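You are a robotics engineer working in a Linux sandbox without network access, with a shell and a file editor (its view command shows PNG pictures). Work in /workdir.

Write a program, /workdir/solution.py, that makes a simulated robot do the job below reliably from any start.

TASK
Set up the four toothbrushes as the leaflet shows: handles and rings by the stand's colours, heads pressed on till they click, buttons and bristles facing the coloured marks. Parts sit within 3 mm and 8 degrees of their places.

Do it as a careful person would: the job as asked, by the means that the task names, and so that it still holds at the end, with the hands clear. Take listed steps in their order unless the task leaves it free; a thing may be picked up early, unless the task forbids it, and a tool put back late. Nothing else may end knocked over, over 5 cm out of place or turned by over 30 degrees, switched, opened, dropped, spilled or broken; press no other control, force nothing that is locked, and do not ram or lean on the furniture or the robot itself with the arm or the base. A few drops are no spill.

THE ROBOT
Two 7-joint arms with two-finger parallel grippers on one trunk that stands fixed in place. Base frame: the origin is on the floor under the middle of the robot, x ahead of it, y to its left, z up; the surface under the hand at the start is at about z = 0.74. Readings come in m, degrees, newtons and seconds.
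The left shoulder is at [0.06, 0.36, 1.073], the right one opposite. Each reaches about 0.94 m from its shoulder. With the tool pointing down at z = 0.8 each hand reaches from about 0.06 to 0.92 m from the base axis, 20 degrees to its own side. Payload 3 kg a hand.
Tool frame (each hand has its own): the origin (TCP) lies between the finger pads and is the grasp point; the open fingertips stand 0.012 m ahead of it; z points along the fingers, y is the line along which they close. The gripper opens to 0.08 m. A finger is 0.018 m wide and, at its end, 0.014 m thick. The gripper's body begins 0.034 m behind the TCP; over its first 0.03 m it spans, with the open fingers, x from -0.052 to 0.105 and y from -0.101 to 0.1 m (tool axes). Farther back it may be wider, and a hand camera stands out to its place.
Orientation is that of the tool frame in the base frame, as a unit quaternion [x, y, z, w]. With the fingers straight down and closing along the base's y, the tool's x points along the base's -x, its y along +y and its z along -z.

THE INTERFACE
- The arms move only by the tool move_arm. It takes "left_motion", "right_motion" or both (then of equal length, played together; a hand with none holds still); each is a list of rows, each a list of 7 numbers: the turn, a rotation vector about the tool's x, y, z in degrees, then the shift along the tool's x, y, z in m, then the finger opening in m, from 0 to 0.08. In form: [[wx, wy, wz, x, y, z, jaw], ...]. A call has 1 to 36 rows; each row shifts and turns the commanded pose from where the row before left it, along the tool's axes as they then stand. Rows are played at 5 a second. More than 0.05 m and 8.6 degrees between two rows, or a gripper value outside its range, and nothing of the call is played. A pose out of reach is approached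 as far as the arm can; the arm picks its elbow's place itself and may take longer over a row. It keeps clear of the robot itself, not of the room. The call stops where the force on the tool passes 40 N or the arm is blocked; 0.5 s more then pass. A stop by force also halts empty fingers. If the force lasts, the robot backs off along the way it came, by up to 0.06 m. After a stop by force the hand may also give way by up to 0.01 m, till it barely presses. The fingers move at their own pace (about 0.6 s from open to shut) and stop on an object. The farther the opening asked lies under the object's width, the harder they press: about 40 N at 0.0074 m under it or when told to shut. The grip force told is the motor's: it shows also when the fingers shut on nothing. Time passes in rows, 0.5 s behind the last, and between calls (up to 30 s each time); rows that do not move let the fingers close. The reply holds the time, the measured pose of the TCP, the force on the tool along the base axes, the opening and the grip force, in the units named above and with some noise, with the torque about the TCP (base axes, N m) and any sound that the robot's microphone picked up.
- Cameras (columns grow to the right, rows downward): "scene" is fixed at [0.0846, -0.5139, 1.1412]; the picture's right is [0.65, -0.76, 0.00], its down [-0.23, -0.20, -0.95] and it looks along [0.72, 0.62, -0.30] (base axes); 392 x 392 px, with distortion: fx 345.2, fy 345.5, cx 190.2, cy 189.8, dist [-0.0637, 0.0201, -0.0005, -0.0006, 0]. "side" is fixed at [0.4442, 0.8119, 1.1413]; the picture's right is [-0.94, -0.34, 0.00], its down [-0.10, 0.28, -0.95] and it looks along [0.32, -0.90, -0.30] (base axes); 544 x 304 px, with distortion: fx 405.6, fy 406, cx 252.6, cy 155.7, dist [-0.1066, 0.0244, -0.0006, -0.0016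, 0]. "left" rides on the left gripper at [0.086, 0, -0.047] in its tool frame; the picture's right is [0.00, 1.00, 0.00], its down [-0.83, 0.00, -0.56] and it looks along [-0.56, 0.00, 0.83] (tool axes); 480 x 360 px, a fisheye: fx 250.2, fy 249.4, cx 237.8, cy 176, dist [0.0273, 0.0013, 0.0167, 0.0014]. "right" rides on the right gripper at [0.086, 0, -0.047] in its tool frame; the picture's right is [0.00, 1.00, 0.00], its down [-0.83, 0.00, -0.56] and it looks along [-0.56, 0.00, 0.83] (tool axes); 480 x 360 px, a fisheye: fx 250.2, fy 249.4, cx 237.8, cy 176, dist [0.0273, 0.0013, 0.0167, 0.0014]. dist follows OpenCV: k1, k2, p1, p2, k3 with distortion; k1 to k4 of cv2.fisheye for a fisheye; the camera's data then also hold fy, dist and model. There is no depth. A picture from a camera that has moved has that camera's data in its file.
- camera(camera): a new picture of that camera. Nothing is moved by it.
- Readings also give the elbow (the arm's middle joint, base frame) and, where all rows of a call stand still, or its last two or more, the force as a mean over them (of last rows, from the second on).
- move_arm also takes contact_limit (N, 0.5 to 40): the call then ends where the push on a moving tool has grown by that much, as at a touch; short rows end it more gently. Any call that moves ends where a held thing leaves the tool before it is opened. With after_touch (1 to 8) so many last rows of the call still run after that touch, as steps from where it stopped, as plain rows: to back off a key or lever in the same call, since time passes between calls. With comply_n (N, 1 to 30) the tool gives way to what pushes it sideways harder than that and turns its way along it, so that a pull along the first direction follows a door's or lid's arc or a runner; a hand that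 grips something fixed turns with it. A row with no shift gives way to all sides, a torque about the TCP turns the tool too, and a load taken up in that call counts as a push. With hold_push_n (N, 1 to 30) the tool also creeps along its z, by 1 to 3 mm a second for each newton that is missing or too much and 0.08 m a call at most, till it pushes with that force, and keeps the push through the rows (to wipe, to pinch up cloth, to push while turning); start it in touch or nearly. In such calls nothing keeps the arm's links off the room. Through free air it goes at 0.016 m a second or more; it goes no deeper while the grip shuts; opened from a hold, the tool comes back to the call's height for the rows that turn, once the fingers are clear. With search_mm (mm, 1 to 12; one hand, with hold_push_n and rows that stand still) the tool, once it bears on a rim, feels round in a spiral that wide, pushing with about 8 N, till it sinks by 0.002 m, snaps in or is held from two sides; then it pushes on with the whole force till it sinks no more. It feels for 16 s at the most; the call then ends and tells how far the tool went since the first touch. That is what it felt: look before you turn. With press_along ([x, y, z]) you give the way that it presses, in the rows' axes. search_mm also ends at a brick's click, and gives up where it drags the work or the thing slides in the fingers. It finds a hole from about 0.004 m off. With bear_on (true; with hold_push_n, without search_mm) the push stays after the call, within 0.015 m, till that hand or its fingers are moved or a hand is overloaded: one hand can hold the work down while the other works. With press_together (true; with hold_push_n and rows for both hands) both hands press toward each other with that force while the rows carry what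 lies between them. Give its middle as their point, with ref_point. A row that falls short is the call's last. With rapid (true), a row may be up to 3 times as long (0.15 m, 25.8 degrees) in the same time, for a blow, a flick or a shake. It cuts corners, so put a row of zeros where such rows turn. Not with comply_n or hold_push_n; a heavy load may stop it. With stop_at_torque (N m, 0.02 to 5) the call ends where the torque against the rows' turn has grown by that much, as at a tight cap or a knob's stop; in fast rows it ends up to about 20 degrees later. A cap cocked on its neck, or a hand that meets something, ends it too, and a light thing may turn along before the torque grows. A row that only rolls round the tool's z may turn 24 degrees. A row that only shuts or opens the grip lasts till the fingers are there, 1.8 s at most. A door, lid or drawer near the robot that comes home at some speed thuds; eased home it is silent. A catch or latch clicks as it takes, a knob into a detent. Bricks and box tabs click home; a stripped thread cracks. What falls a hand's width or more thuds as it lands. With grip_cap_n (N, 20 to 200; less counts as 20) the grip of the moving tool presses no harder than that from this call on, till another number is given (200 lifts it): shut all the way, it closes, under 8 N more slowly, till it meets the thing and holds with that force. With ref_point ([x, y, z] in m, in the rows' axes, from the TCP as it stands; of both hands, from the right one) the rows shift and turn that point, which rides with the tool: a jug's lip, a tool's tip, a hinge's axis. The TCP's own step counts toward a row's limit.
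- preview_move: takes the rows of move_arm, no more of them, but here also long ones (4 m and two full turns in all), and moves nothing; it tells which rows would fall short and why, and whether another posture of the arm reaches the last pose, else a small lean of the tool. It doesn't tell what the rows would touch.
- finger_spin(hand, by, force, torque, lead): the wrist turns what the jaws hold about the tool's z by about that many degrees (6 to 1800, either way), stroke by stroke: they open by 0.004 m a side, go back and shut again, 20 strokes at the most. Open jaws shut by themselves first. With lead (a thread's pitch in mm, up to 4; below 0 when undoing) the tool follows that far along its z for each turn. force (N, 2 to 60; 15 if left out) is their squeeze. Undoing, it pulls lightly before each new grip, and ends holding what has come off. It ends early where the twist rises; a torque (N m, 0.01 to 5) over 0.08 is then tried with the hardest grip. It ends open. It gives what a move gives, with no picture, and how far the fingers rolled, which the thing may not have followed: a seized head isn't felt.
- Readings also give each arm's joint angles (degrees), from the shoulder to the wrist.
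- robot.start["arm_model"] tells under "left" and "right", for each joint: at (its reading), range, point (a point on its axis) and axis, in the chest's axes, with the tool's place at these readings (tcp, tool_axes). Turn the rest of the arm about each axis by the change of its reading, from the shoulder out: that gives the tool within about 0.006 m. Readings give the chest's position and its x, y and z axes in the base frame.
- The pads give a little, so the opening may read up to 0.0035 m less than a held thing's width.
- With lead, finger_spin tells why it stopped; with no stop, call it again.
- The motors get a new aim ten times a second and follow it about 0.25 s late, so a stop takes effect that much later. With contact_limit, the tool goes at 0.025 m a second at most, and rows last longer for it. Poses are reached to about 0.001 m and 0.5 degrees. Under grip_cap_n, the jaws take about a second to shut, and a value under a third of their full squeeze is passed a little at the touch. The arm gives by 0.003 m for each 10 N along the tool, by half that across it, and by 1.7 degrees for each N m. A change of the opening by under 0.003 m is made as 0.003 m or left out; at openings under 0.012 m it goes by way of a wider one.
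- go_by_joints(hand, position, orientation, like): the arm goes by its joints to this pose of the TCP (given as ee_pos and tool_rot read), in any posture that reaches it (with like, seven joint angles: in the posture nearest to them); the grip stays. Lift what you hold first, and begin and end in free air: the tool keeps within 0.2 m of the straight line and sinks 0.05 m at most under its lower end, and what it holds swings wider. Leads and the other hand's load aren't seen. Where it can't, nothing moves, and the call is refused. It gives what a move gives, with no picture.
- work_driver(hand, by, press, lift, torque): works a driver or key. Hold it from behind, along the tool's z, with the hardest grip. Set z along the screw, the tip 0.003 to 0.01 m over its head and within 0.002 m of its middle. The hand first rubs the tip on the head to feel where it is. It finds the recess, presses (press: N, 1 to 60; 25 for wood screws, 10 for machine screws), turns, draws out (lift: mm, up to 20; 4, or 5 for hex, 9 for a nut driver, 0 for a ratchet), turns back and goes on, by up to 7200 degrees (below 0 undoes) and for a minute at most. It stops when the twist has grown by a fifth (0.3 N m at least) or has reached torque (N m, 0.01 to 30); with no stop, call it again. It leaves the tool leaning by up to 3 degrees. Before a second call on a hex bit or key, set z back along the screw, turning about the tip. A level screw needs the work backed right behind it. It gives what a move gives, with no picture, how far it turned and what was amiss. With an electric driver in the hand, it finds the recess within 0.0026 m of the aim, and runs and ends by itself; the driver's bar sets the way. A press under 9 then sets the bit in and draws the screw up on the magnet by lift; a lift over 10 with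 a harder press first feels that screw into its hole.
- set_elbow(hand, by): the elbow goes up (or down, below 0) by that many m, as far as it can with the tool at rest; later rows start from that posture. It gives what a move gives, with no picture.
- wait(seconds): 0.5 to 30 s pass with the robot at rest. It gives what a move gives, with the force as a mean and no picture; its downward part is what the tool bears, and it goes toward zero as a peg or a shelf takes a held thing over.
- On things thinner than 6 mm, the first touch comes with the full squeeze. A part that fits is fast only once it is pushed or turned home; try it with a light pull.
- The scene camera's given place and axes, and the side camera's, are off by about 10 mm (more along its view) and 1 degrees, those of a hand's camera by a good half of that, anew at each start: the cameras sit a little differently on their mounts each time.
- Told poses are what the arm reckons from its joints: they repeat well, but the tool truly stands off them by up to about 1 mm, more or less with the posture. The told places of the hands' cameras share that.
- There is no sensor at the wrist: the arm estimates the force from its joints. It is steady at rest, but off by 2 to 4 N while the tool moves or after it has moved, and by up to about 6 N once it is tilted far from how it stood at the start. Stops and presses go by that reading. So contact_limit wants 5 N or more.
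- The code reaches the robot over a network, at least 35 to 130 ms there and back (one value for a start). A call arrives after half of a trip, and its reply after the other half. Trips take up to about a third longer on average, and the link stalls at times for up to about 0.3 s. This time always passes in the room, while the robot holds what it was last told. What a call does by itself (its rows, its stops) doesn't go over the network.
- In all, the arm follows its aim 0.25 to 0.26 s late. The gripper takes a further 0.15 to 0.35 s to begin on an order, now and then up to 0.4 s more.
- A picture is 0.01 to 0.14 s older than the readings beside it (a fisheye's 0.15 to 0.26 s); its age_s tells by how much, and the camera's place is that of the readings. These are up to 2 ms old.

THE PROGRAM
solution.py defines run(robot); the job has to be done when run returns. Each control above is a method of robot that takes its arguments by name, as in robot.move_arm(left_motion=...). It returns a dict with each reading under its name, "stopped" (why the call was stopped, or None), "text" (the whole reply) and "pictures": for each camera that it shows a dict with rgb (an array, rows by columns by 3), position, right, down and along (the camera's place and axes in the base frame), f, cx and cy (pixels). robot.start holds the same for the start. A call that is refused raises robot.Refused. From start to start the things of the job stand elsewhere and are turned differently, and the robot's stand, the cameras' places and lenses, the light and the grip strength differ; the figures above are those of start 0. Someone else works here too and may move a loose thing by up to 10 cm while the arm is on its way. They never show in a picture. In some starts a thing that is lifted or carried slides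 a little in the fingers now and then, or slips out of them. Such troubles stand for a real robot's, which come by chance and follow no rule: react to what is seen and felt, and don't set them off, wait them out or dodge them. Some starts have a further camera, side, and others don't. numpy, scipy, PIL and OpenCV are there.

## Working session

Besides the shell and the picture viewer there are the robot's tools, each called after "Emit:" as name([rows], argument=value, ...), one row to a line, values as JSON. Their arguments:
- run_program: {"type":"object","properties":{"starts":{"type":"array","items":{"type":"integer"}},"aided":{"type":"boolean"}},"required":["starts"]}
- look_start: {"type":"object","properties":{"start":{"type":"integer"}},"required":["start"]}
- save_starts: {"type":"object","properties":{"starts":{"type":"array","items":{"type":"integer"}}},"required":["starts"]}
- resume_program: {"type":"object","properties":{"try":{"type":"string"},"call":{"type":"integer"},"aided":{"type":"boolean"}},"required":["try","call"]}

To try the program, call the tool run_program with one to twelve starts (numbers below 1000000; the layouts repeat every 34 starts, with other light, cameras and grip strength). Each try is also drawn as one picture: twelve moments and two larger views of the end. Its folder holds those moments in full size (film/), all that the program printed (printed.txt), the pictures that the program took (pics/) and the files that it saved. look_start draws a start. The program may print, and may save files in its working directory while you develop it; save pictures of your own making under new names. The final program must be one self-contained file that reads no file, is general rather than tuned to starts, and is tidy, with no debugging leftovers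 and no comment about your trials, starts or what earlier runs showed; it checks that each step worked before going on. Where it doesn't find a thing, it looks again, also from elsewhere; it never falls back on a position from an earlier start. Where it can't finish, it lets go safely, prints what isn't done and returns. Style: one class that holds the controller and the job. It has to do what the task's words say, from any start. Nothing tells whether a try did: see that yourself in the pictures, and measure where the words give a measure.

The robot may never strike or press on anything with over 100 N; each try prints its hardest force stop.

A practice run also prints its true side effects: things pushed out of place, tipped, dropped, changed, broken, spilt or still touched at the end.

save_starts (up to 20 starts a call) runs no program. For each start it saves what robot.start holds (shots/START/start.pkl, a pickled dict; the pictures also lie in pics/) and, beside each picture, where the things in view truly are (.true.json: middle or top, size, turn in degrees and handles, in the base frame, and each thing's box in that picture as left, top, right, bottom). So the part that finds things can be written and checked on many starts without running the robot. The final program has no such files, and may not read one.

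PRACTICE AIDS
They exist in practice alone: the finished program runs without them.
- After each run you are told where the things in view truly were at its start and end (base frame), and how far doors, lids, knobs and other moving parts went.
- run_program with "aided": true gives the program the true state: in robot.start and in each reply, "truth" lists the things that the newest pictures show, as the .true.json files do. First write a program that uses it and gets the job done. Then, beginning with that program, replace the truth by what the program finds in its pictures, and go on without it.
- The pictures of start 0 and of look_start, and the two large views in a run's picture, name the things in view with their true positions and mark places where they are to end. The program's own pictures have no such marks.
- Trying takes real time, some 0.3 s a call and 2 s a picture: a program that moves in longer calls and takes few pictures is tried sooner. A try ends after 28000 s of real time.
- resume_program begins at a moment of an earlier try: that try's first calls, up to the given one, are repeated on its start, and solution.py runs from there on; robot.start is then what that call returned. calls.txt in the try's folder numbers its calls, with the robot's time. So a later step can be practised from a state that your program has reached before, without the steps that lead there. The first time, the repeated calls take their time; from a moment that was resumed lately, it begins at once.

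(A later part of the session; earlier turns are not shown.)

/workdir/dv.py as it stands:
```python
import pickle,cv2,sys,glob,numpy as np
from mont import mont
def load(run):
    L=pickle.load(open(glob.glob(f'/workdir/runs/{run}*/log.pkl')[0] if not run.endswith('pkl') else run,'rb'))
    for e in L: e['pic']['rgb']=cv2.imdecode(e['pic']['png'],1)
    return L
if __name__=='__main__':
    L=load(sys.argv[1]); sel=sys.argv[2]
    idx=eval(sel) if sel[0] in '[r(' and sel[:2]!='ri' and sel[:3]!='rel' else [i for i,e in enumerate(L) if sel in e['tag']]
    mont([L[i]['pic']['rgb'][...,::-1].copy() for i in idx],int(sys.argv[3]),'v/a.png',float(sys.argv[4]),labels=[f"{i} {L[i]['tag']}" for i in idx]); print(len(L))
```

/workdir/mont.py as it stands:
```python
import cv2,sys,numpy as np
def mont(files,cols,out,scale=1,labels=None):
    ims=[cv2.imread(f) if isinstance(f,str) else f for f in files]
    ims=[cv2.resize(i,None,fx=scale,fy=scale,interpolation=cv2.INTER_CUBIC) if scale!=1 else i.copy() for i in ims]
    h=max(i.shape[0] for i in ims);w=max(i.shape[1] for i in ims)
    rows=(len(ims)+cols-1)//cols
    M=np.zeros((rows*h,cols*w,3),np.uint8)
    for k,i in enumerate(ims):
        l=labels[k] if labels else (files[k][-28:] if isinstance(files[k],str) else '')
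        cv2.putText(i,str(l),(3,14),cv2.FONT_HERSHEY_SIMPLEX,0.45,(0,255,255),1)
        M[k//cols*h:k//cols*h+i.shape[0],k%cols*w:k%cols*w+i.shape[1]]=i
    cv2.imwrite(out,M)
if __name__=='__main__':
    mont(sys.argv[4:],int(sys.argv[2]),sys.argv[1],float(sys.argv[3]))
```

```bash
cd /workdir; cat src/b_motion.py src/c_plan.py
```

```text
class ToothbrushJob:
    def __init__(self, robot):
        self.robot = robot
        self.now = robot.start
        self.arms = {hand: self.arm_model(hand) for hand in HANDS}
        self.jaw = {hand: 0.08 for hand in HANDS}
        self.mount = {hand: np.zeros(6) for hand in HANDS}
        self.parked = set()
        self.held = None
        self.stand = None
        self.board = None
        self.parts = []
        self.reaches = {}

    # ------------------------------------------------------------------ kinematics

    def arm_model(self, hand):
        start = self.robot.start
        model = start["arm_model"][hand]
        chest, axes = np.array(start["chest position"]), np.array(start["chest axes"])
        joint_axes = unit(np.array(model["axis"]) @ axes)
        return Record(at=np.radians(model["at"]), limits=np.radians(model["range"]), axes=joint_axes,
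                      points=np.array(model["point"]) @ axes + chest,
                      skews=np.cross(np.eye(3), joint_axes[:, None]),
                      tcp=np.array(model["tcp"]) @ axes + chest,
                      tool=Rotation.from_matrix((np.array(model["tool_axes"]) @ axes).T).as_matrix(),
                      side=1 if hand == "left" else -1)

    def forward(self, hand, q):
        """The tool's pose and the joints' points and axes for each row of joint angles."""
        arm = self.arms[hand]
        turn, shift = np.tile(np.eye(3), (len(q), 1, 1)), np.zeros((len(q), 3))
        points, axes = np.zeros((2, len(q), 7, 3))
        for i, skew in enumerate(arm.skews):
            points[:, i], axes[:, i] = turn @ arm.points[i] + shift, turn @ arm.axes[i]
            angle = (q[:, i] - arm.at[i])[:, None, None]
            turn = turn @ (np.eye(3) + np.sin(angle) * skew + (1 - np.cos(angle)) * (skew @ skew))
            shift = points[:, i] - turn @ arm.points[i]
        return Record(p=turn @ arm.tcp + shift, R=turn @ arm.tool, points=points, axes=axes)

    def inverse(self, hand, p, R, near=None):
        """Joint angles for each pose, with the elbow up or near a given posture, and which ones reach."""
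        arm = self.arms[hand]
        p = np.atleast_2d(p)
        R = np.broadcast_to(R, (len(p), 3, 3))
        low, high = arm.limits[:, 0] + 0.1, arm.limits[:, 1] - 0.1
        low[3] = np.radians(29)
        if near is None:
            bearing = heading(p - arm.points[0])
            rest = np.tile([0.0, 30, 0, 90, 0, 30, 0], (len(p), 1))
            rest[:, 0] = -arm.side * bearing
            rest[:, 6] = (arm.side * (heading(R[:, :, 1]) - 90 - bearing) + 290) % 360 - 290
            rest = np.radians(rest)
        else:
            rest = np.tile(near, (len(p), 1))
        q = np.clip(rest, low, high)
        pull = np.array([.1, .1, .5, .1, 1, .1, .1])
        for stiffness in np.geomspace(3e-3, 2e-6, 24):
            at = self.forward(hand, q)
            twist = Rotation.from_matrix(R @ at.R.transpose(0, 2, 1)).as_rotvec()
            error = np.c_[p - at.p, 0.3 * twist]
            jacobian = np.concatenate([np.cross(at.axes, at.p[:, None] - at.points), 0.3 * at.axes], 2)
            slope = (jacobian @ error[..., None])[..., 0] + stiffness * pull * (rest - q)
            stuck = ((q <= low) & (slope < 0)) | ((q >= high) & (slope > 0))
            damping = (2 * stiffness * pull + 1e-4 + 1e3 * stuck)[:, None] * np.eye(7)
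            step = np.linalg.solve(jacobian @ jacobian.transpose(0, 2, 1) + damping, slope[..., None])[..., 0]
            q = np.clip(q + step / np.maximum(1, np.abs(step).max(1, keepdims=True) / 0.35), low, high)
        return q, np.linalg.norm(error, axis=1) < 4e-4

    def pose(self, hand):
        return np.array(self.now[hand + "_ee_pos"]), Rotation.from_quat(self.now[hand + "_tool_rot"]).as_matrix()

    def joints(self, hand):
        return np.radians(self.now[hand + "_joint angles"])

    # ------------------------------------------------------------------ clearance

    def obstacles(self, leave_out=()):
        """Balls that fill all that is known to stand on the table."""
        balls = [slab_balls(slab) for slab in (self.stand, self.board) if slab]
        balls += [part_balls(part.kind, part.foot, part.axes) for part in self.parts
                  if part.foot is not None and not any(part is other for other in leave_out)]
        return np.concatenate(balls + [np.zeros((0, 4))])

    @staticmethod
    def gaps(at, opening, balls, load=None):
        """For each posture, the smallest gap between the balls and the arm with its load."""
        if not len(balls):
            return np.ones(len(at.p))
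        local = (balls[:, :3] - at.p[:, None]) @ at.R
        gap = np.ones(local.shape[:2])
        for ball in [] if load is None else load:
            gap = np.minimum(gap, np.linalg.norm(local - ball[:3], axis=2) - ball[3])
        local[..., 1] = np.abs(local[..., 1])
        for box in np.r_[FINGER_BOXES + [[0], [opening / 2], [0]], BODY_BOXES]:
            gap = np.minimum(gap, np.linalg.norm(local - np.clip(local, box[:, 0], box[:, 1]), axis=2))
        wrist, across, along = at.points[:, 5], at.axes[:, 5], at.R[:, :, 2]
        for a, b, radius in ((at.p - .17 * along, at.p - .25 * along, .05), (at.points[:, 3], wrist, .065),
                             (wrist - .07 * across, wrist + .07 * across, .06)):
            link, offset = (b - a)[:, None], balls[:, :3] - a[:, None]
            share = np.clip((offset * link).sum(2) / (link * link).sum(2), 0, 1)
            gap = np.minimum(gap, np.linalg.norm(offset - share[..., None] * link, axis=2) - radius)
        return (gap - balls[:, 3]).min(1)

    @staticmethod
    def headroom(at, opening, load=None):
        """For each posture, the height of the arm's or its load's lowest point over the table."""
        boxes = np.r_[FINGER_BOXES + [[0], [opening / 2], [0]], BODY_BOXES]
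        down = at.R[:, 2].copy()
        down[:, 1] = -np.abs(down[:, 1])
        lowest = (boxes * down[:, None, :, None]).min(3).sum(2).min(1)
        if load is not None:
            lowest = np.minimum(lowest, (at.R[:, 2] @ load[:, :3].T - load[:, 3]).min(1))
        wrist = at.points[:, 5, 2] - .06 - .07 * np.abs(at.axes[:, 5, 2])
        return np.minimum(at.p[:, 2] + lowest, wrist) - TABLE

    def clearance(self, hand, q):
        """For each posture, the room around the arm and what it holds."""
        held = self.held if self.held and self.held.hand == hand else None
        load = part_balls(held.part.kind, held.foot, held.axes) if held else None
        at, opening = self.forward(hand, q), self.now[hand + "_width"]
        balls = self.obstacles([held.part] if held else [])
        return np.minimum(self.gaps(at, opening, balls, load), self.headroom(at, opening, load))

    # ------------------------------------------------------------------ motion

    def play(self, hand, rows, **options):
        for i in range(0, len(rows), 36):
            self.now = self.robot.move_arm(**{hand + "_motion": rows[i:i + 36]}, **options)
            if self.now["stopped"]:
                break
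        return self.now["stopped"]

    def slide(self, hand, p, R=None, step=0.025, **options):
        """Moves the tool along a straight line; returns why it stopped early, if it did."""
        start, axes = self.pose(hand)
        twist = np.zeros(3) if R is None else Rotation.from_matrix(axes.T @ R).as_rotvec()
        count = int(max(1, np.ceil(np.linalg.norm(p - start) / step), np.ceil(np.linalg.norm(twist) / 0.1)))
        rows = []
        for _ in range(count):
            rows.append([*np.degrees(twist / count).tolist(), *((p - start) @ axes / count).tolist(), self.jaw[hand]])
            axes = axes @ Rotation.from_rotvec(twist / count).as_matrix()
        return self.play(hand, rows, **options)

    def set_jaw(self, hand, opening):
        self.jaw[hand] = opening
        self.play(hand, [[0, 0, 0, 0, 0, 0, opening]])

    def stations(self, hand, p, R, near):
        """Poses above and behind a pose that the tool reaches from it along a free straight line."""
        inward = unit((self.arms[hand].points[0] - p) * [1, 1, 0])
        offsets = np.array([rise * UP + back * inward for rise in (0, .03, .06, .1, .14, .19, .25)
                            for back in (0, .04, .1)])
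        q, reached = self.inverse(hand, p + offsets, R, near)
        needed = min(0.012, self.clearance(hand, q[:1])[0] - 0.001)
        return [Record(p=p + offset, q=end, cost=np.linalg.norm(offset))
                for offset, end, ok in zip(offsets, q, reached)
                if ok and self.clearance(hand, np.linspace(q[0], end, 7)).min() >= needed]

    def travel(self, hand, p, R):
        """Takes the tool to a pose by a way that passes clear of everything on the table."""
        self.park("right" if hand == "left" else "left")
        self.swing(hand, p, R)
        self.parked.discard(hand)

    def swing(self, hand, p, R):
        goal, reached = self.inverse(hand, p, R)
        if not reached[0]:
            raise Trouble("a pose is out of reach")
        ends = self.stations(hand, p, R, goal[0])
        for _ in range(4):
            starts = self.stations(hand, *self.pose(hand), self.joints(hand))
            ways = sorted(((a, b) for a in starts for b in ends), key=lambda way: way[0].cost + way[1].cost)
            way = next(((a, b) for a, b in ways
                        if self.clearance(hand, np.linspace(a.q, b.q, 24)).min() > 0.022), None)
            if way is None:
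                break
            if way[0].cost > 0:
                self.slide(hand, way[0].p)
                continue
            self.now = self.robot.go_by_joints(hand=hand, position=way[1].p.tolist(),
                                               orientation=Rotation.from_matrix(R).as_quat().tolist(),
                                               like=np.degrees(way[1].q).tolist())
            if self.now["stopped"] or (way[1].cost > 0 and self.slide(hand, p, R)):
                raise Trouble("the arm was stopped on its way")
            return
        raise Trouble("there is no free way")

    def park(self, hand):
        if hand not in self.parked:
            side = self.arms[hand].side
            self.swing(hand, np.array([0.52, 0.5 * side, 1.12]), tool_axes(15 * side, 20))
            self.parked.add(hand)

    # ------------------------------------------------------------------ planning

    def reach(self, kind, foot):
        """Postures and their costs for each hand, grasp and azimuth at an upright part's place."""
        key = (kind, *np.round(foot / 0.003))
        if key not in self.reaches:
            shape, tables = KINDS[kind], []
            tilt, height, extra = np.repeat(shape.grasps, len(AZIMUTHS), 0).T
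            azimuth = np.tile(AZIMUTHS, len(shape.grasps))
            p, R = foot + height[:, None] * UP, tool_axes(azimuth, tilt)
            for hand in HANDS:
                q, reached = self.inverse(hand, p, R)
                above, reached_above = self.inverse(hand, p + 0.06 * UP, R)
                bend, wrist = np.degrees(np.minimum(q, above)[:, [3, 5]].T)
                bearing = heading(foot - self.arms[hand].points[0])
                cost = ((np.maximum(0, 50 - bend) / 16) ** 2 + (np.maximum(0, 5 - wrist) / 20) ** 2
                        + ((azimuth - bearing) / 55) ** 2 + (bearing / 50) ** 2 + extra)
                at = self.forward(hand, q)
                free = reached & reached_above & (self.headroom(at, shape.opening) > 0.0005)
                tables.append(Record(at=at, cost=np.where(free, cost, np.inf)))
            self.reaches[key] = tables
        return self.reaches[key]

    def grasp_gaps(self, kind, foot, balls):
        balls = balls[np.linalg.norm(balls[:, :2] - foot[:2], axis=1) < 0.4]
        return np.concatenate([self.gaps(table.at, KINDS[kind].opening, balls) for table in self.reach(kind, foot)])

    def grasp_costs(self, kind, foot, gaps):
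        """Costs by hand and grasp (rows) and by azimuth (columns)."""
        cost = np.concatenate([table.cost for table in self.reach(kind, foot)])
        cost = cost + 3 * np.maximum(0, 1 - gaps / 0.012) ** 2
        return np.where(gaps > 0.0015, cost, np.inf).reshape(-1, len(AZIMUTHS))

    def spare_places(self, part):
        """Free spots in front of the stand where a part can be set down on its way."""
        balls = self.obstacles([part])
        spots = [(self.stand.top + self.stand.axes @ [x, y, 0]) * [1, 1, 0] + TABLE * UP
                 for x in (0.11, 0.16) for y in np.arange(-0.18, 0.19, 0.06)]
        spots = [spot for spot in spots if np.linalg.norm(balls[:, :2] - spot[:2], axis=1).min() > 0.055]
        return sorted(spots, key=lambda spot: abs(spot[1]) + abs(spot[0] - 0.7))[:3]

    @staticmethod
    def route(costs, turn, round_part, turns_in_seat):
        """The cheapest chain of regrasps from the first place to the last that turns a part by `turn` steps.

        Gives its cost and its first link: the next place, the hand-and-grasp row and both azimuth columns.
        """
        last, columns = len(costs) - 1, np.arange(len(AZIMUTHS))
        change = (columns - columns[:, None]) % TURNS
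        pairs = {(a, b): costs[a][:, :, None] + costs[b][:, None] + REGRASP_COST + 0.01 * abs(columns - columns[:, None])
                 for a in range(last + turns_in_seat) for b in range(last + 1)
                 if a == b or b == last or (a == 0 and a < last)}
        rest = (np.arange(TURNS)[:, None] - np.arange(TURNS)) % TURNS
        links = {}
        for key, pair in pairs.items():
            links[key] = np.full(TURNS, np.inf)
            np.minimum.at(links[key], change.ravel(), pair.min(0).ravel())
        to_go = np.full((last + 1, TURNS), np.inf)
        to_go[last, slice(None) if round_part else 0] = 0
        for _ in range(3):
            for (a, b), link in links.items():
                to_go[a] = np.minimum(to_go[a], (link + to_go[b][rest]).min(1))
        totals = {b: pair + to_go[b][(turn - change) % TURNS] for (a, b), pair in pairs.items() if a == 0}
        best = min(totals, key=lambda b: totals[b].min())
        return totals[best].min(), best, *np.unravel_index(totals[best].argmin(), totals[best].shape)

    def plan(self, parts):
        """The first move of the cheapest order in which these upright parts can be brought to their seats."""
        kind, facing = parts[0].kind, heading(self.stand.axes[:, 0])
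        seats = [self.seat(part) for part in parts]
        now = [part_balls(kind, part.foot, part.axes) for part in parts]
        later = [part_balls(kind, seat, self.stand.axes) for seat in seats]
        places, gaps = [], []
        for part, seat in zip(parts, seats):
            spots = [part.foot] if self.is_seated(part) else [part.foot, *self.spare_places(part), seat]
            fixed = self.obstacles([*parts, *self.brush(part)])
            places.append(spots)
            gaps.append([[self.grasp_gaps(kind, spot, balls) for balls in [*now, *later, fixed]] for spot in spots])

        @lru_cache(None)
        def best(done):
            options = []
            for i in set(range(len(parts))) - done:
                present = [j + len(parts) * (j in done) for j in range(len(parts)) if j != i] + [-1]
                costs = [self.grasp_costs(kind, spot, np.min([gap[j] for j in present], 0))
                         for spot, gap in zip(places[i], gaps[i])]
                turn = wrap(facing - heading(parts[i].axes[:, 0]))
                cost, *link = self.route(costs, round(turn / AZIMUTH_STEP), kind == "ring", kind == "handle")
                total = min(cost, 100 - 10 * len(done)) + best(done | {i})[0]
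                options.append((total + 1e3 * (np.isinf(cost) and not done), cost, i, turn, link))
            return min(options, default=(0,))

        total, cost, i, turn, (place, row, first, second) = best(frozenset())
        if np.isinf(cost):
            raise Trouble(f"no hand can take a {kind} to its seat")
        grasps = KINDS[kind].grasps
        tilt, height, _ = grasps[row % len(grasps)]
        spare = wrap(turn - AZIMUTHS[second] + AZIMUTHS[first])
        spare = spare if abs(spare) <= AZIMUTH_STEP / 2 and kind != "ring" else 0
        return Record(part=parts[i], hand=HANDS[row // len(grasps)], tilt=tilt, height=height,
                      pick=AZIMUTHS[first] - spare / 2, put=AZIMUTHS[second] + spare / 2, foot=places[i][place],
                      to_seat=place == len(places[i]) - 1, in_place=place == 0, cost=cost, total=total)

    def brush(self, part):
        """The parts that are already seated where this one belongs."""
        return [other for other in self.parts if other.colour == part.colour and self.is_seated(other)]

    def handle(self, colour):
        return next(part for part in self.parts if part.kind == "handle" and part.colour == colour)

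    def seat(self, part):
        """Where the middle of a part's foot belongs."""
        if part.kind == "handle":
            y = STAND_PLACES[self.stand.colours.index(part.colour)]
            return self.stand.top + self.stand.axes @ [WELL_X, y, -WELL_DEPTH]
        handle = self.handle(part.colour)
        return handle.foot + handle.axes[:, 2] * KINDS[part.kind].seat

    def is_seated(self, part):
        if part.foot is None or part.colour is None or self.handle(part.colour).foot is None:
            return False
        return np.linalg.norm(part.foot - self.seat(part)) < 0.004
```

```bash
cd /workdir; cat src/e_job.py src/z_aided.py src/tl.py
```

```text
    # ------------------------------------------------------------------ handling

    def hover(self, hand, p, R, rise):
        """Goes above and behind a pose, from where the camera looks straight down at it; gives the rise."""
        behind = -(R @ CAMERA_PLACE) * [1, 1, 0]
        for extra, share in sorted(((e, s) for e in np.arange(0, .2, .02) for s in (1, .5, 0)),
                                   key=lambda option: option[0] + 0.08 * (1 - option[1])):
            above = p + (rise + extra) * UP
            q, reached = self.inverse(hand, np.linspace(above + share * behind, above, 5), R)
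            if reached.all() and self.clearance(hand, q).min() > 0.009:
                self.travel(hand, above + share * behind, R)
                return rise + extra
        raise Trouble("there is no room above a place")

    def descend(self, hand, p, R, entry, beyond=0.0, limit=7):
        """Lowers the tool to a pose, steering until it is `entry` above it; gives the height that remains."""
        for height in (entry + 0.008, entry + 0.003, entry + 0.0015):
            if self.slide(hand, p + height * UP, R, step=0.005, contact_limit=limit):
                return self.pose(hand)[0][2] - p[2]
        self.slide(hand, p - beyond * UP, R, step=0.003, contact_limit=limit)
        return self.pose(hand)[0][2] - p[2]

    def pick(self, move):
        part, hand, shape = move.part, move.hand, KINDS[move.part.kind]
        R = tool_axes(move.pick, move.tilt)
        entry = max(shape.profile[-1][0] - move.height + 0.015, 0.012)
        self.set_jaw(hand, shape.opening)
        rise = self.hover(hand, part.foot + move.height * UP, R, max(entry + 0.015, 0.05))
        self.examine(hand, part)
        grasp = part.foot + move.height * UP
        self.slide(hand, grasp + rise * UP, R)
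        if self.descend(hand, grasp, R, 0.003) > 0.002:
            self.slide(hand, grasp + rise * UP, R)
            raise Trouble(f"something is in the way of the {part.kind}")
        self.note("open", hand, part)
        self.set_jaw(hand, 0.0)
        p, R = self.pose(hand)
        self.held = Record(hand=hand, part=part, foot=(part.foot - p) @ R * [1, 0, 1], axes=R.T @ part.axes)
        self.note("shut", hand, part)
        self.check_hold()
        self.slide(hand, p + (0.003 if move.in_place else shape.depth + 0.01) * UP, step=0.006)
        self.note("lifted", hand, part)
        self.check_hold()

    def check_hold(self):
        held = self.held
        if self.now[held.hand + "_width"] < KINDS[held.part.kind].width / 2:
            self.held = None
            raise Trouble(f"the {held.part.kind} is not in the fingers")

    def tool_for(self, foot, facing):
        """The tool's pose that stands the held part upright at a place."""
        R = yawed(facing) @ self.held.axes.T
        return foot - R @ self.held.foot, R

    def put(self, move):
        part, hand, shape = move.part, move.hand, KINDS[move.part.kind]
        facing = heading(part.axes[:, 0]) + move.put - move.pick
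        entry = shape.depth if move.to_seat else 0.0
        if move.in_place:
            p, R = self.tool_for(part.foot, facing)
            self.slide(hand, p + 0.003 * UP, R)
            self.slide(hand, p - 0.001 * UP, R, step=0.002, contact_limit=7)
        else:
            rise = self.hover(hand, *self.tool_for(move.foot, facing), entry + 0.02)
            self.check_hold()
            self.examine_seat(hand, part, move.to_seat)
            p, R = self.tool_for(self.seat(part) if move.to_seat else move.foot, facing)
            self.slide(hand, p + rise * UP, R)
            for dx, dy in [(0, 0)] + [(r * np.cos(a), r * np.sin(a)) for r in (.001, .002) for a in np.arange(6) * np.pi / 3]:
                left = self.descend(hand, p + [dx, dy, 0], R, entry, 0.001)
                self.note(f"down {dx * 1e3:.1f} {dy * 1e3:.1f} left {left * 1e3:.1f}", hand, part)
                if left < entry - 0.005 or not move.to_seat:
                    break
                self.slide(hand, p + (entry + 0.012) * UP, R)
            else:
                raise Trouble(f"the {part.kind} does not go in")
            if move.to_seat and part.kind == "head":
                self.press(hand)
        self.release(hand)

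    def press(self, hand):
        R = self.pose(hand)[1]
        for force in (15, 22, 30):
            self.play(hand, [[0, 0, 0, 0, 0, 0, 0]] * 8, hold_push_n=force, press_along=(-UP @ R).tolist())
            self.note(f"press {force}", hand, self.held.part)
            if "snap" in self.now["text"]:
                break
        self.slide(hand, self.pose(hand)[0] + force * 0.00022 * UP)
        self.note("eased", hand, self.held.part)

    def release(self, hand):
        part, shape = self.held.part, KINDS[self.held.part.kind]
        p, R = self.pose(hand)
        part.foot, part.axes = p + R @ self.held.foot, yawed(heading(R @ self.held.axes[:, 0]))
        self.held = None
        self.set_jaw(hand, shape.opening)
        top = part.foot[2] + shape.profile[-1][0] if part.kind != "ring" else part.foot[2] + shape.depth
        self.slide(hand, p + (top + 0.028 - p[2]) * UP, step=0.012)
        self.note("released", hand, part)

    def is_done(self, part):
        askew = abs(wrap(heading(part.axes[:, 0]) - heading(self.stand.axes[:, 0])))
        return self.is_seated(part) and (part.kind != "handle" or askew < 3.5)

    def run(self):
        self.survey()
        for kind in KINDS:
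            for _ in range(10):
                waiting = [part for part in self.parts if part.kind == kind and not self.is_done(part)]
                if not waiting:
                    break
                try:
                    move = self.plan(waiting)
                    print(move.part.colour, kind, move.hand, move.tilt, round(move.pick), round(move.put), "seat" if move.to_seat else "spare")
                    self.pick(move)
                    self.put(move)
                except Trouble as trouble:
                    print("TROUBLE", trouble)
                    self.recover()
        for hand in HANDS:
            self.park(hand)


def run(robot):
    ToothbrushJob(robot).run()


import pickle, traceback
class Dev(ToothbrushJob):
    log=[]
    def shot(self,cam,tag,wait=True):
        if wait: self.now=self.robot.wait(seconds=.5)
        L=self.robot.camera(camera=cam); P=dict(L['pictures'][cam]); P['png']=cv2.imencode('.png',P.pop('rgb'))[1]
        self.log.append(dict(tag=tag,cam=cam,pic=P,truth=L.get('truth'),now={k:v for k,v in self.now.items() if k not in('pictures','truth','text')},
            held=self.held and dict(kind=self.held.part.kind,colour=self.held.part.colour,foot=self.held.foot,axes=self.held.axes)))
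        return L['truth']
    def true_pose(self,T,part):
        n={'handle':f'{part.colour} toothbrush handle','ring':f'{part.colour} marker ring','head':'brush head'}[part.kind]
        T=[t for t in T if t['name']==n]
        if not T: return None
        ref=part.foot
        if self.held and self.held.part is part:
            p,R=self.pose(self.held.hand); ref=p+R@self.held.foot
        t=min(T,key=lambda t:np.linalg.norm(np.array(t['centre'])-ref-[0,0,.036]))
        A=yawed(t['yaw']-90); t['foot']=np.r_[t['centre'][:2],t['foot_top_z'][0]]-(A[:,0]*.0023 if part.kind=='head' else 0); t['A']=A; t['off']=t['foot']-ref
        return t
    def absorb(self,T):
        for t in T:
            n=t['name']; c=np.array(t['centre']); A=yawed(t['yaw']-90)
            if 'stand' in n: self.stand=Record(top=np.r_[c[:2],.77],axes=A,size=STAND_SIZE,colours=list(COLOURS))
            elif 'board' in n: self.board=Record(top=np.r_[c[:2],.754],axes=A,size=BOARD_SIZE)
            elif 'leaf' not in n:
                k='handle' if 'handle' in n else 'ring' if 'ring' in n else 'head'
                f=np.r_[c[:2],t['foot_top_z'][0]]-(A[:,0]*.0023 if k=='head' else 0); col=n.split()[0] if k!='head' else None
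                old=[p for p in self.parts if p.kind==k and (p.colour==col if col else np.linalg.norm(p.foot-f)<.02)]
                if not old and k=='head' and sum(p.kind==k for p in self.parts)==4: old=[min((p for p in self.parts if p.kind==k and not self.is_seated(p)),key=lambda p:np.linalg.norm(p.foot-f),default=None)]
                if old and old[0] is None: continue
                if old:
                    if self.held and old[0] is self.held.part: continue
                    if np.linalg.norm(old[0].foot-f)>.005 or t['tilt']>3: print('   MOVED',n,(f-old[0].foot).round(3),t['tilt'])
                    old[0].foot,old[0].axes,old[0].tilt=f,A,t['tilt']
                else: self.parts.append(Record(kind=k,colour=col,foot=f,axes=A,tilt=t['tilt']))
    def survey(self):
        self.absorb(self.robot.start['truth'])
        for h in HANDS: self.slide(h,np.array([.55,.33*self.arms[h].side,1.13]))
        self.parked=set(HANDS)
        for h in HANDS:
            sd=self.arms[h].side
            for p,az,t in (((.62,.1,1.13),-20,0),((.72,.1,1.05),-20,0)):
                pass
            self.swing(h,np.array([.62,.3*sd,1.1]),tool_axes(0,30)); self.absorb(self.shot(h,'survey'))
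            self.swing(h,np.array([.68,.15*sd,1.1]),tool_axes(-20*sd,35)); self.absorb(self.shot(h,'survey'))
            S=self.stand.top
            for d,a,t in ((.3,-20,35),(.3,5,45),(.3,-40,45),(.36,-20,20)):
                R=tool_axes(a*sd,t); p=S-R@CAMERA_AXES[2]*d-R@CAMERA_PLACE
                try: self.swing(h,p,R); self.absorb(self.shot(h,'cal'))
                except Trouble as e: print('cal',e)
            self.parked.discard(h); self.park(h)
        for p,c in zip(sorted([p for p in self.parts if p.kind=='head'],key=lambda p:-p.foot[1]),COLOURS): p.colour=c
    def examine(self,hand,part):
        before=part.foot; self.absorb(self.shot(hand,'over '+part.kind+' '+part.colour))
        if np.linalg.norm(part.foot-before)>.005: raise Trouble('moved')
    def examine_seat(self,hand,part,seat):
        T=self.shot(hand,'seat '+part.kind+' '+part.colour); self.absorb(T); t=self.true_pose(T,part)
        if t: print('    held',(t['off']*1e3).round(),t['yaw'],t['tilt'],self.now[hand+'_width'])
    def note(self,tag,hand,part):
        L=self.now; extra=[l[:100] for l in L['text'].split('\n') if l.startswith(('heard','stopped','out of'))]
        s=''
        if tag in('open','lifted','released'):
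            T=self.shot(hand,tag+' '+part.kind+' '+part.colour); t=self.true_pose(T,part)
            if t: s=f"true {(t['off']*1e3).round()} yaw {t['yaw']} tilt {t['tilt']}"
            if tag=='released': self.absorb(T)
        print('   ',tag,L['time_s'],L[hand+'_ee_pos'],'F',L[hand+'_force'],'w',L[hand+'_width'],L[hand+'_grasp_force'],'q',[round(v) for v in L[hand+'_joint angles']],extra or '',s)
    def recover(self):
        if self.held: print('STILL HELD'); raise SystemExit
        for c in ('scene','left','right'): self.absorb(self.shot(c,'trouble'))
        if any(p.tilt>20 for p in self.parts): print('LYING',[(p.kind,p.colour,p.foot,p.tilt) for p in self.parts if p.tilt>20]); self.parts=[p for p in self.parts if p.tilt<=20]; raise SystemExit
def run(robot):
    J=Dev(robot)
    try: J.run()
    except SystemExit: pass
    except Exception: traceback.print_exc(file=__import__('sys').stdout)
    pickle.dump(J.log,open('log.pkl','wb'))
    print('.\n'*12)
import sys,time,pickle,glob; sys.path.insert(0,'/workdir')
exec(''.join(open('/workdir/src/'+f).read() for f in ('a_head.py','a_see.py')))
from dv import load
from mont import mont
from functools import partial
np.set_printoptions(suppress=True,linewidth=200,precision=4)
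def tpose(t):
    n=t['name']; A=yawed(t['yaw']-90); c=np.array(t['centre'])
    if 'stand' in n: return 'stand',np.r_[c[:2],.77],A
    if 'board' in n: return 'board',np.r_[c[:2],.754],A
    if 'leaf' in n: return 'leaf',c,A
    k='handle' if 'handle' in n else 'ring' if 'ring' in n else 'head'
    return k,np.r_[c[:2],t['foot_top_z'][0]]-(A[:,0]*.0023 if k=='head' else 0),A
def views(L,M):
    for e in L:
        if e['cam'] in HANDS: e['v']=make_view(e['pic'],e['now'][e['cam']+'_ee_pos'],e['now'][e['cam']+'_width'],M[e['cam']])
def calibrate(V,top,axes):
    obs=[]
    for v in V:
        f=fit_model([(v,open_sight(v))],stand_edges,top,axes,freedoms((.007,.007,.007),(1,1,1)))
        f=f and fit_model([(v,open_sight(v))],stand_edges,f.origin,f.axes,freedoms((.002,.002,.01),(3,3,1)))
        if f and f.support>.6: obs.append((v,f))
    t,A,chi,sup=fit_mount(V[0].mount,obs,top,axes)
    return len(obs),np.r_[V[0].mount,t-top,np.radians(wrap(heading(A[:,0])-180))],(round(chi,1),round(sup,2))
def getrun(run,cache=True):
    L=load(run); M={h:np.zeros(6) for h in HANDS}; views(L,M)
    st=[tpose(t) for e in L[:12] for t in e['truth'] if 'stand' in t['name']][0]
    for h in HANDS:
        out=calibrate([e['v'] for e in L if e['cam']==h and e['tag']=='cal'],st[1],st[2]); print(run,h,out[0],(out[1]*1e3).round(1),out[2])
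    return L
def crop(v,model,o,A,mask=None,size=320,floor=0,pad=10,gain=None,fixed=None):
    mask=open_sight(v) if mask is None else mask
    P,u,n,w=seen_edges(v,mask,model,o,A,floor)
    if not len(u): return np.zeros((size,size,3),np.uint8)
    c=(u.min(0)+u.max(0))/2; r=(u.max(0)-u.min(0)).max()/2+pad
    if fixed is not None: c=project(v,o+A@fixed[0]); r=fixed[1]
    k=size/2/r
    im=cv2.warpAffine(v.image,np.array([[k,0,size/2-k*c[0]],[0,k,size/2-k*c[1]]]),(size,size),flags=cv2.INTER_CUBIC)
    im=np.clip(255*(np.maximum(im,0)/np.percentile(im,99))**.7,0,255).astype(np.uint8)[...,::-1].copy()
    mk=cv2.warpAffine(mask,np.array([[k,0,size/2-k*c[0]],[0,k,size/2-k*c[1]]]),(size,size)); im[(mk>.3)&(mk<.7)]=(255,255,0)
    for q in (u-c)*k+size/2: cv2.circle(im,tuple((q*16).round().astype(int).tolist()),16,(0,0,255),-1,cv2.LINE_AA,4)
    return im
```

```bash
cd /workdir; cat dv.py mont.py pr.sh src/t_a.py src/t_c.py src/t_plan.py; ls shots | tr '\n' ' '; ls shots/0 shots/0/pics; cat shots/0/pics/*scene.true.json | head -c 2500
```

```text
import pickle,cv2,sys,glob,numpy as np
from mont import mont
def load(run):
    L=pickle.load(open(glob.glob(f'/workdir/runs/{run}*/log.pkl')[0] if not run.endswith('pkl') else run,'rb'))
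    for e in L: e['pic']['rgb']=cv2.imdecode(e['pic']['png'],1)
    return L
if __name__=='__main__':
    L=load(sys.argv[1]); sel=sys.argv[2]
    idx=eval(sel) if sel[0] in '[r(' and sel[:2]!='ri' and sel[:3]!='rel' else [i for i,e in enumerate(L) if sel in e['tag']]
    mont([L[i]['pic']['rgb'][...,::-1].copy() for i in idx],int(sys.argv[3]),'v/a.png',float(sys.argv[4]),labels=[f"{i} {L[i]['tag']}" for i in idx]); print(len(L))
import cv2,sys,numpy as np
def mont(files,cols,out,scale=1,labels=None):
    ims=[cv2.imread(f) if isinstance(f,str) else f for f in files]
    ims=[cv2.resize(i,None,fx=scale,fy=scale,interpolation=cv2.INTER_CUBIC) if scale!=1 else i.copy() for i in ims]
    h=max(i.shape[0] for i in ims);w=max(i.shape[1] for i in ims)
    rows=(len(ims)+cols-1)//cols
    M=np.zeros((rows*h,cols*w,3),np.uint8)
    for k,i in enumerate(ims):
        l=labels[k] if labels else (files[k][-28:] if isinstance(files[k],str) else '')
        cv2.putText(i,str(l),(3,14),cv2.FONT_HERSHEY_SIMPLEX,0.45,(0,255,255),1)
        M[k//cols*h:k//cols*h+i.shape[0],k%cols*w:k%cols*w+i.shape[1]]=i
    cv2.imwrite(out,M)
if __name__=='__main__':
    mont(sys.argv[4:],int(sys.argv[2]),sys.argv[1],float(sys.argv[3]))
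#!/bin/bash
sed -e "s/\['stopped in row [0-9]* ([a-z]* hand): the force on the tool changed[^]]*\]/STOP/" -e 's/, / /g' $1/printed.txt | cut -c1-${2:-170}
from tl import *
L=getrun('012_start3'); ims=[];lab=[]
for i,kind,fx in ((12,'handle',None),(13,'handle',None),(13,'handle',([0,0,.15],50)),(0,'handle',None),(32,'ring',None),(33,'ring',None),(52,'head',None),(53,'head',None)):
    e=L[i]; v=e['v']; c=[tpose(t) for t in e['truth']]; c=min([x for x in c if x[0]==kind],key=lambda x:np.linalg.norm((x[1]-v.p)[:2]))
    t=time.time(); f=fit_model([(v,open_sight(v))],partial(part_edges,kind),c[1],c[2],freedoms((.002,.002,0),(0,0,3*(kind!='ring'))))
    print(i,e['tag'],(f.origin-c[1])*1e3,wrap(heading(f.axes[:,0])-heading(c[2][:,0])).round(1),f.support.round(2),f.extent.round(),round(time.time()-t,2))
    ims.append(crop(v,partial(part_edges,kind),f.origin,f.axes,size=480,fixed=fx)); lab.append(f'{i} {e["tag"]}')
mont(ims,4,'v/a.png',1,lab)
from tl import *
for s in (0,5,11):
    L=pickle.load(open(f'runs/008_start{s}/log.pkl','rb')); st=[tpose(t) for t in L[0][2]['truth'] if 'stand' in t['name']][0]
    for h in HANDS:
        m=np.zeros(6); Vc=[make_view(l['pictures'][c],l[c+'_ee_pos'],l[c+'_width'],m) for t,c,l in L if c==h and t=='cal']
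        tv=in_tool_axes(Vc[0]); R=tool_axes(0,30); X=(R@CAMERA_PLACE+[0,0,-.17])@R; ref=None
        for name,idx in (('all',range(len(Vc))),('4567',(4,5,6,7)),('459',(4,5,9)),('45+0',(4,5,0)),('456+1,3',(4,5,6,1,3))):
            m[:]=0; o=calibrate([Vc[i] for i in idx],st[1],st[2]); u=project(tv,X); ref=u if ref is None else ref
            print(s,h,'%-8s'%name,o[0],(o[1]*1e3).round(1),o[2],'mm at nadir',((u-ref)*.17/.25).round(2))
import sys,time; sys.path.insert(0,'/workdir')
exec(''.join(open('/workdir/src/'+f).read() for f in ('a_head.py','b_motion.py','c_plan.py')))
from lay import truth,start
def world(J,T):
    for t in T:
        n=t['name']; c=np.array(t['centre']); A=yawed(t['yaw']-90)
        if 'stand' in n: J.stand=Record(top=np.r_[c[:2],.77],axes=A,size=STAND_SIZE,colours=list(COLOURS))
        elif 'board' in n: J.board=Record(top=np.r_[c[:2],.754],axes=A,size=BOARD_SIZE)
        elif 'leaf' not in n:
            k='handle' if 'handle' in n else 'ring' if 'ring' in n else 'head'
            f=np.r_[c[:2],t['foot_top_z'][0]]-(A[:,0]*.0023 if k=='head' else 0)
            J.parts.append(Record(kind=k,colour=n.split()[0] if k!='head' else None,foot=f,axes=A))
    for p,c in zip(sorted([p for p in J.parts if p.kind=='head'],key=lambda p:-p.foot[1]),COLOURS): p.colour=c
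if __name__=='__main__':
  for s in map(int,sys.argv[1:]):
    J=ToothbrushJob(Record(start=start(s))); world(J,truth(s)); out=[]; t0=time.time()
    for kind in KINDS:
        for it in range(12):
            todo=[p for p in J.parts if p.kind==kind and not(J.is_seated(p) and (kind=='ring' or abs(wrap(heading(p.axes[:,0])-180))<1))]
            if not todo: break
            try: m=J.plan(todo)
            except Trouble as e: out.append('FAIL '+str(e)); break
            m.part.foot=m.foot; m.part.axes=yawed(m.put-m.pick)@m.part.axes
            out.append(f"{m.part.colour[0]}{m.hand[0].upper()}{m.tilt}{'=' if m.in_place else '>' if m.to_seat else '~'}{m.pick:.0f}/{m.put:.0f}({m.cost:.1f})")
        out.append('|')
    print(s,len(out)-3,' '.join(out),'%.0fs'%(time.time()-t0),flush=True)
0 1 10 11 114 119 12 13 14 15 16 17 18 19 2 20 21 22 23 24 25 26 27 28 29 3 30 31 32 33 34 37 4 40 46 49 5 51 56 6 63 64 68 7 74 8 80 85 9 shots/0:
pics
start.pkl

shots/0/pics:
000_left.json
000_left.png
000_left.true.json
000_right.json
000_right.png
000_right.true.json
000_scene.json
000_scene.png
000_scene.true.json
000_side.json
000_side.png
000_side.true.json
{"time_s": 0.0, "things": [{"name": "blue toothbrush handle", "centre": [0.681, 0.164, 0.828], "size": [0.028, 0.028, 0.175], "yaw": -33.0, "tilt": 0, "foot_top_z": [0.74, 0.915], "box": [141, 162, 152, 223]}, {"name": "blue marker ring", "centre": [0.695, -0.275, 0.768], "size": [0.017, 0.017, 0.008], "yaw": -100.0, "tilt": 0, "foot_top_z": [0.764, 0.772], "box": [288, 259, 296, 267]}, {"name": "green toothbrush handle", "centre": [0.697, 0.306, 0.828], "size": [0.028, 0.028, 0.175], "yaw": -131.0, "tilt": 0, "foot_top_z": [0.74, 0.915], "box": [114, 154, 125, 210]}, {"name": "green marker ring", "centre": [0.713, -0.177, 0.768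], "size": [0.017, 0.017, 0.008], "yaw": -100.0, "tilt": 0, "foot_top_z": [0.764, 0.772], "box": [253, 242, 260, 249]}, {"name": "pink toothbrush handle", "centre": [0.753, 0.385, 0.828], "size": [0.028, 0.028, 0.175], "yaw": -74.0, "tilt": 0, "foot_top_z": [0.74, 0.915], "box": [113, 148, 121, 198]}, {"name": "pink marker ring", "centre": [0.686, -0.324, 0.768], "size": [0.017, 0.017, 0.008], "yaw": -100.0, "tilt": 0, "foot_top_z": [0.764, 0.772], "box": [308, 268, 318, 277]}, {"name": "orange toothbrush handle", "centre": [0.754, 0.312, 0.828], "size": [0.028, 0.028, 0.175], "yaw": -130.0, "tilt": 0, "foot_top_z": [0.74, 0.915], "box": [127, 151, 137, 205]}, {"name": "orange marker ring", "centre": [0.704, -0.226, 0.768], "size": [0.017, 0.017, 0.008], "yaw": -100.0, "tilt": 0, "foot_top_z": [0.764, 0.772], "box": [270, 250, 278, 257]}, {"name": "brush head", "centre": [0.767, -0.186, 0.79], "size": [0.014, 0.017, 0.073], "yaw": -120.0, "tilt": 0, "foot_top_z": [0.754, 0.826], "box": [268, 216, 276, 245]}, {"name": "brush head", "centre": [0.758, -0.236, 0.79], "size": [0.014, 0.017, 0.073], "yaw": -85.0, "tilt": 0, "foot_top_z": [0.754, 0.826], "box": [285, 223, 294, 253]}, {"name": "brush head", "centre": [0.749, -0.285, 0.79], "size": [0.014, 0.017, 0.073], "yaw": -100.0, "tilt": 0, "foot_top_z": [0.754, 0.826], "box": [303, 230, 314, 261]}, {"name": "brush head", "centre": [0.74, -0.335, 0.79], "size": [0.014, 0.017, 0.073], "yaw": -70.0, "tilt": 0, "foot_top_z": [0.754, 0.826], "box": [323, 238, 335, 271]}, {"name": "brush head board", "centre": [0.727, -0.255, 0.754], "size": [0.2, 0.11, 0.028], "yaw": -100.0, "tilt": 0, "foot_top_z": [0.74, 0.768], "box": [240, 238, 344, 295]}, {"name": "toothbrush charging stand", "centre": [0.778, 0.05, 0.755], "size": [0.244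, 0.076, 0.03], "yaw": -90.0, "tilt": 0, "foot_top_z": [0.74, 0.
```

View /workdir/start0/pics/000_scene.png

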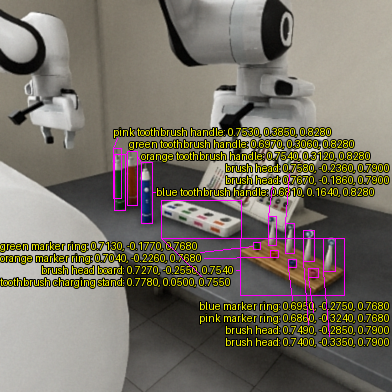

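```bash
cd /workdir; python dv.py 012_start3 'range(12)' 4 1
```

```text
102
```

View /workdir/v/a.png

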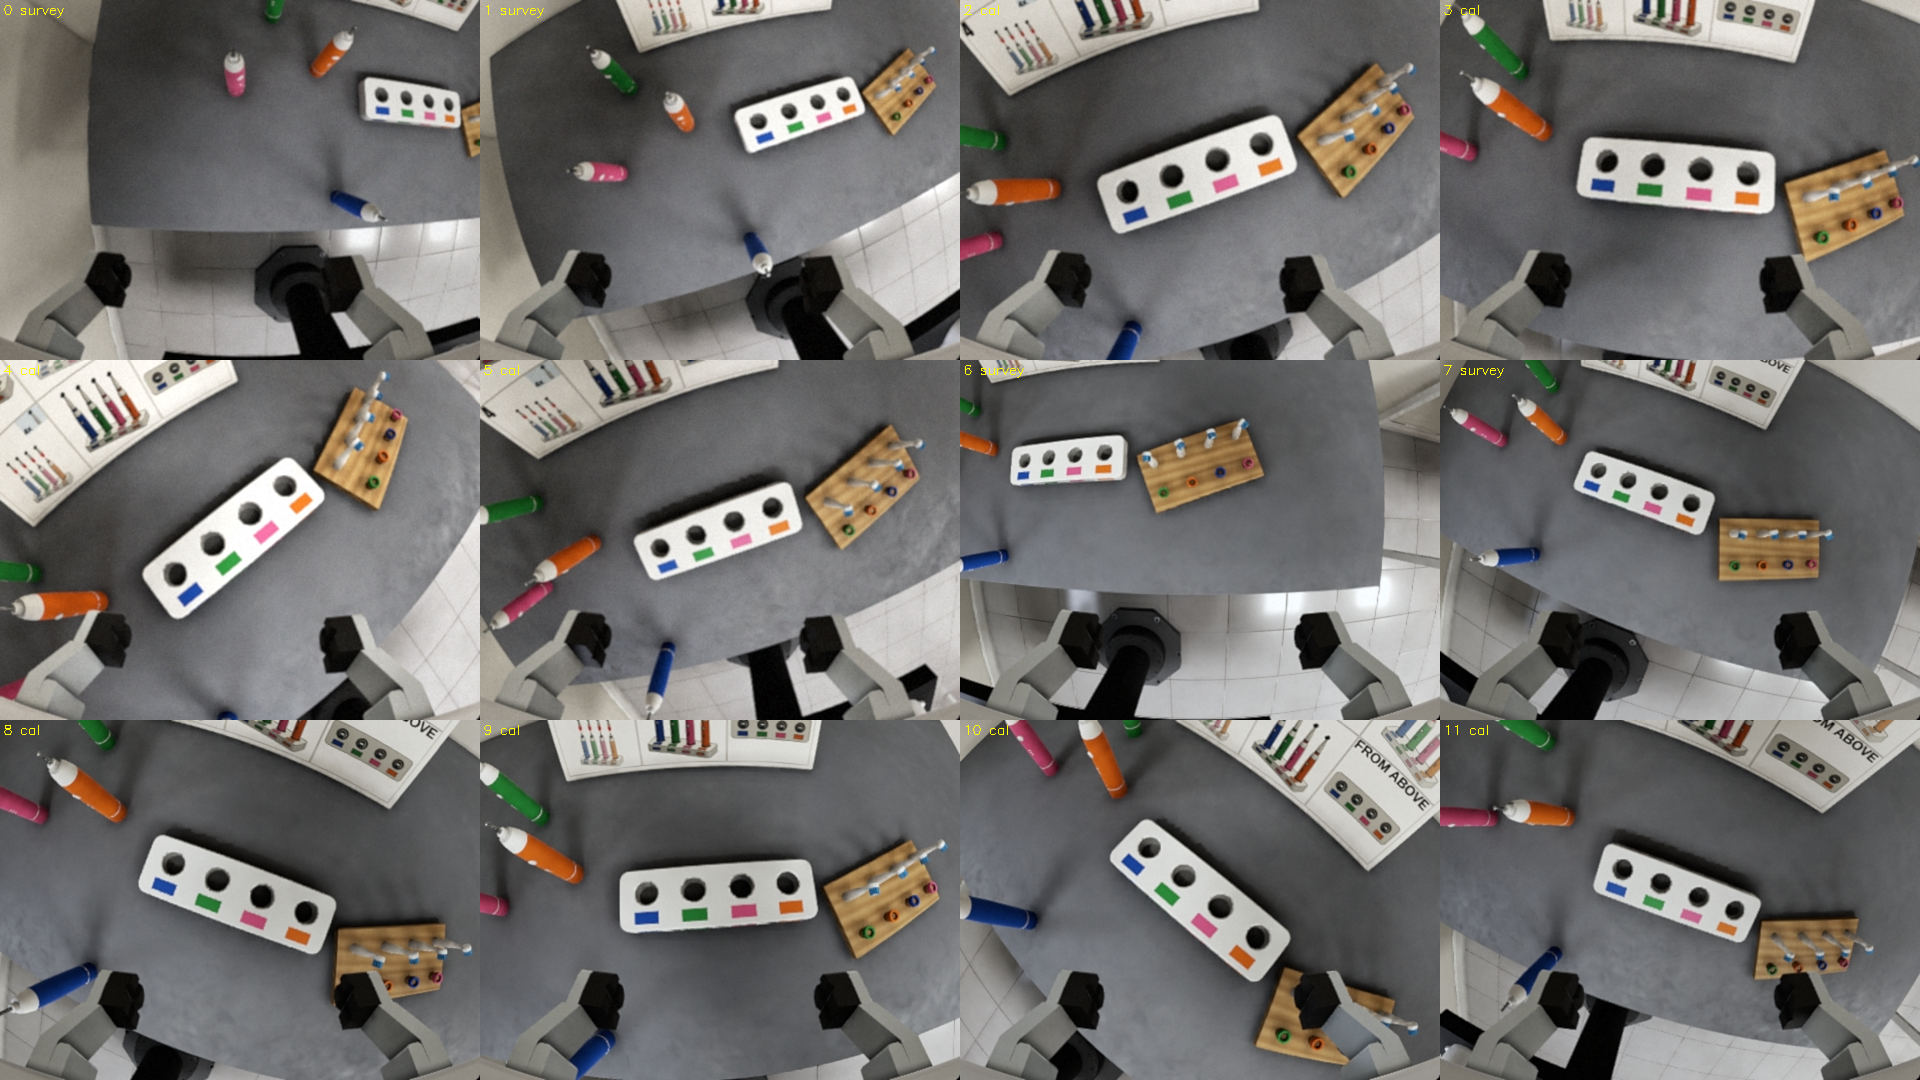

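```bash
cd /workdir; python - <<'E'
from dv import load
for r in ('012_start3','012_start6','012_start0','011_start0'):
    L=load(r); print(r,' | '.join(f"{i}{e['cam'][0]} {e['tag'][:4]} {' '.join(w[:2] for w in e['tag'].split()[1:])}" for i,e in enumerate(L) if i>=12))
E
python dv.py 012_start6 '[12,13,14,15,16,32,33,34,35,36,-5,-4,-3,-2,-1]' 5 0.8
```

```text
012_start3 12l over ha or | 13l open ha or | 14l lift ha or | 15l seat ha or | 16l rele ha or | 17l over ha pi | 18l open ha pi | 19l lift ha pi | 20l seat ha pi | 21l rele ha pi | 22l over ha gr | 23l open ha gr | 24l lift ha gr | 25l seat ha gr | 26l rele ha gr | 27l over ha bl | 28l open ha bl | 29l lift ha bl | 30l seat ha bl | 31l rele ha bl | 32r over ri pi | 33r open ri pi | 34r lift ri pi | 35r seat ri pi | 36r rele ri pi | 37r over ri or | 38r open ri or | 39r lift ri or | 40r seat ri or | 41r rele ri or | 42r over ri bl | 43r open ri bl | 44r lift ri bl | 45r seat ri bl | 46r rele ri bl | 47r over ri gr | 48r open ri gr | 49r lift ri gr | 50r seat ri gr | 51r rele ri gr | 52r over he gr | 53r open he gr | 54r lift he gr | 55r seat he gr | 56r rele he gr | 57l over he bl | 58l open he bl | 59s trou  | 60l trou  | 61r trou  | 62l over he bl | 63l open he bl | 64s trou  | 65l trou  | 66r trou  | 67l over he bl | 68l open he bl | 69s trou  | 70l trou  | 71r trou  | 72l over he bl | 73l open he bl | 74s trou  | 75l trou  | 76r trou  | 77l over he bl | 78l open he bl | 79s trou  | 80l trou  | 81r trou  | 82l over he bl | 83l open he bl | 84s trou  | 85l trou  | 86r trou  | 87l over he bl | 88l open he bl | 89s trou  | 90l trou  | 91r trou  | 92l over he bl | 93l open he bl | 94s trou  | 95l trou  | 96r trou  | 97l over he bl | 98l open he bl | 99s trou  | 100l trou  | 101r trou 
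012_start6 12l open ha or | 13l lift ha or | 14l seat ha or | 15l rele ha or | 16l over ha pi | 17l open ha pi | 18l lift ha pi | 19l seat ha pi | 20l rele ha pi | 21l over ha bl | 22l open ha bl | 23l lift ha bl | 24l seat ha bl | 25l rele ha bl | 26l over ha gr | 27l open ha gr | 28l lift ha gr | 29l seat ha gr | 30l rele ha gr | 31l over ha gr | 32l open ha gr | 33l lift ha gr | 34l seat ha gr | 35l rele ha gr | 36l over ri gr | 37l open ri gr | 38l lift ri gr | 39l seat ri gr | 40l rele ri gr | 41r over ri pi | 42r open ri pi | 43r lift ri pi | 44r seat ri pi | 45r rele ri pi | 46r over ri bl | 47r open ri bl | 48r lift ri bl | 49r seat ri bl | 50r rele ri bl | 51r over ri or | 52r open ri or | 53r lift ri or | 54r seat ri or | 55r rele ri or | 56l over ri bl | 57l open ri bl | 58l lift ri bl | 59l seat ri bl | 60l rele ri bl | 61r over he or | 62r open he or | 63r lift he or | 64r seat he or | 65r rele he or | 66r over he gr | 67r open he gr | 68r lift he gr | 69r seat he gr | 70r rele he gr | 71l over he gr | 72l open he gr | 73l lift he gr | 74l seat he gr | 75l rele he gr | 76l over he bl | 77l open he bl | 78s trou  | 79l trou  | 80r trou 
012_start0 12l over ha pi | 13l open ha pi | 14l lift ha pi | 15l seat ha pi | 16l rele ha pi | 17l over ha gr | 18l open ha gr | 19l lift ha gr
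011_start0 12l over ha pi | 13l open ha pi | 14l lift ha pi | 15l seat ha pi | 16l rele ha pi | 17l over ha gr | 18l open ha gr | 19l lift ha gr | 20l seat ha gr
81
```

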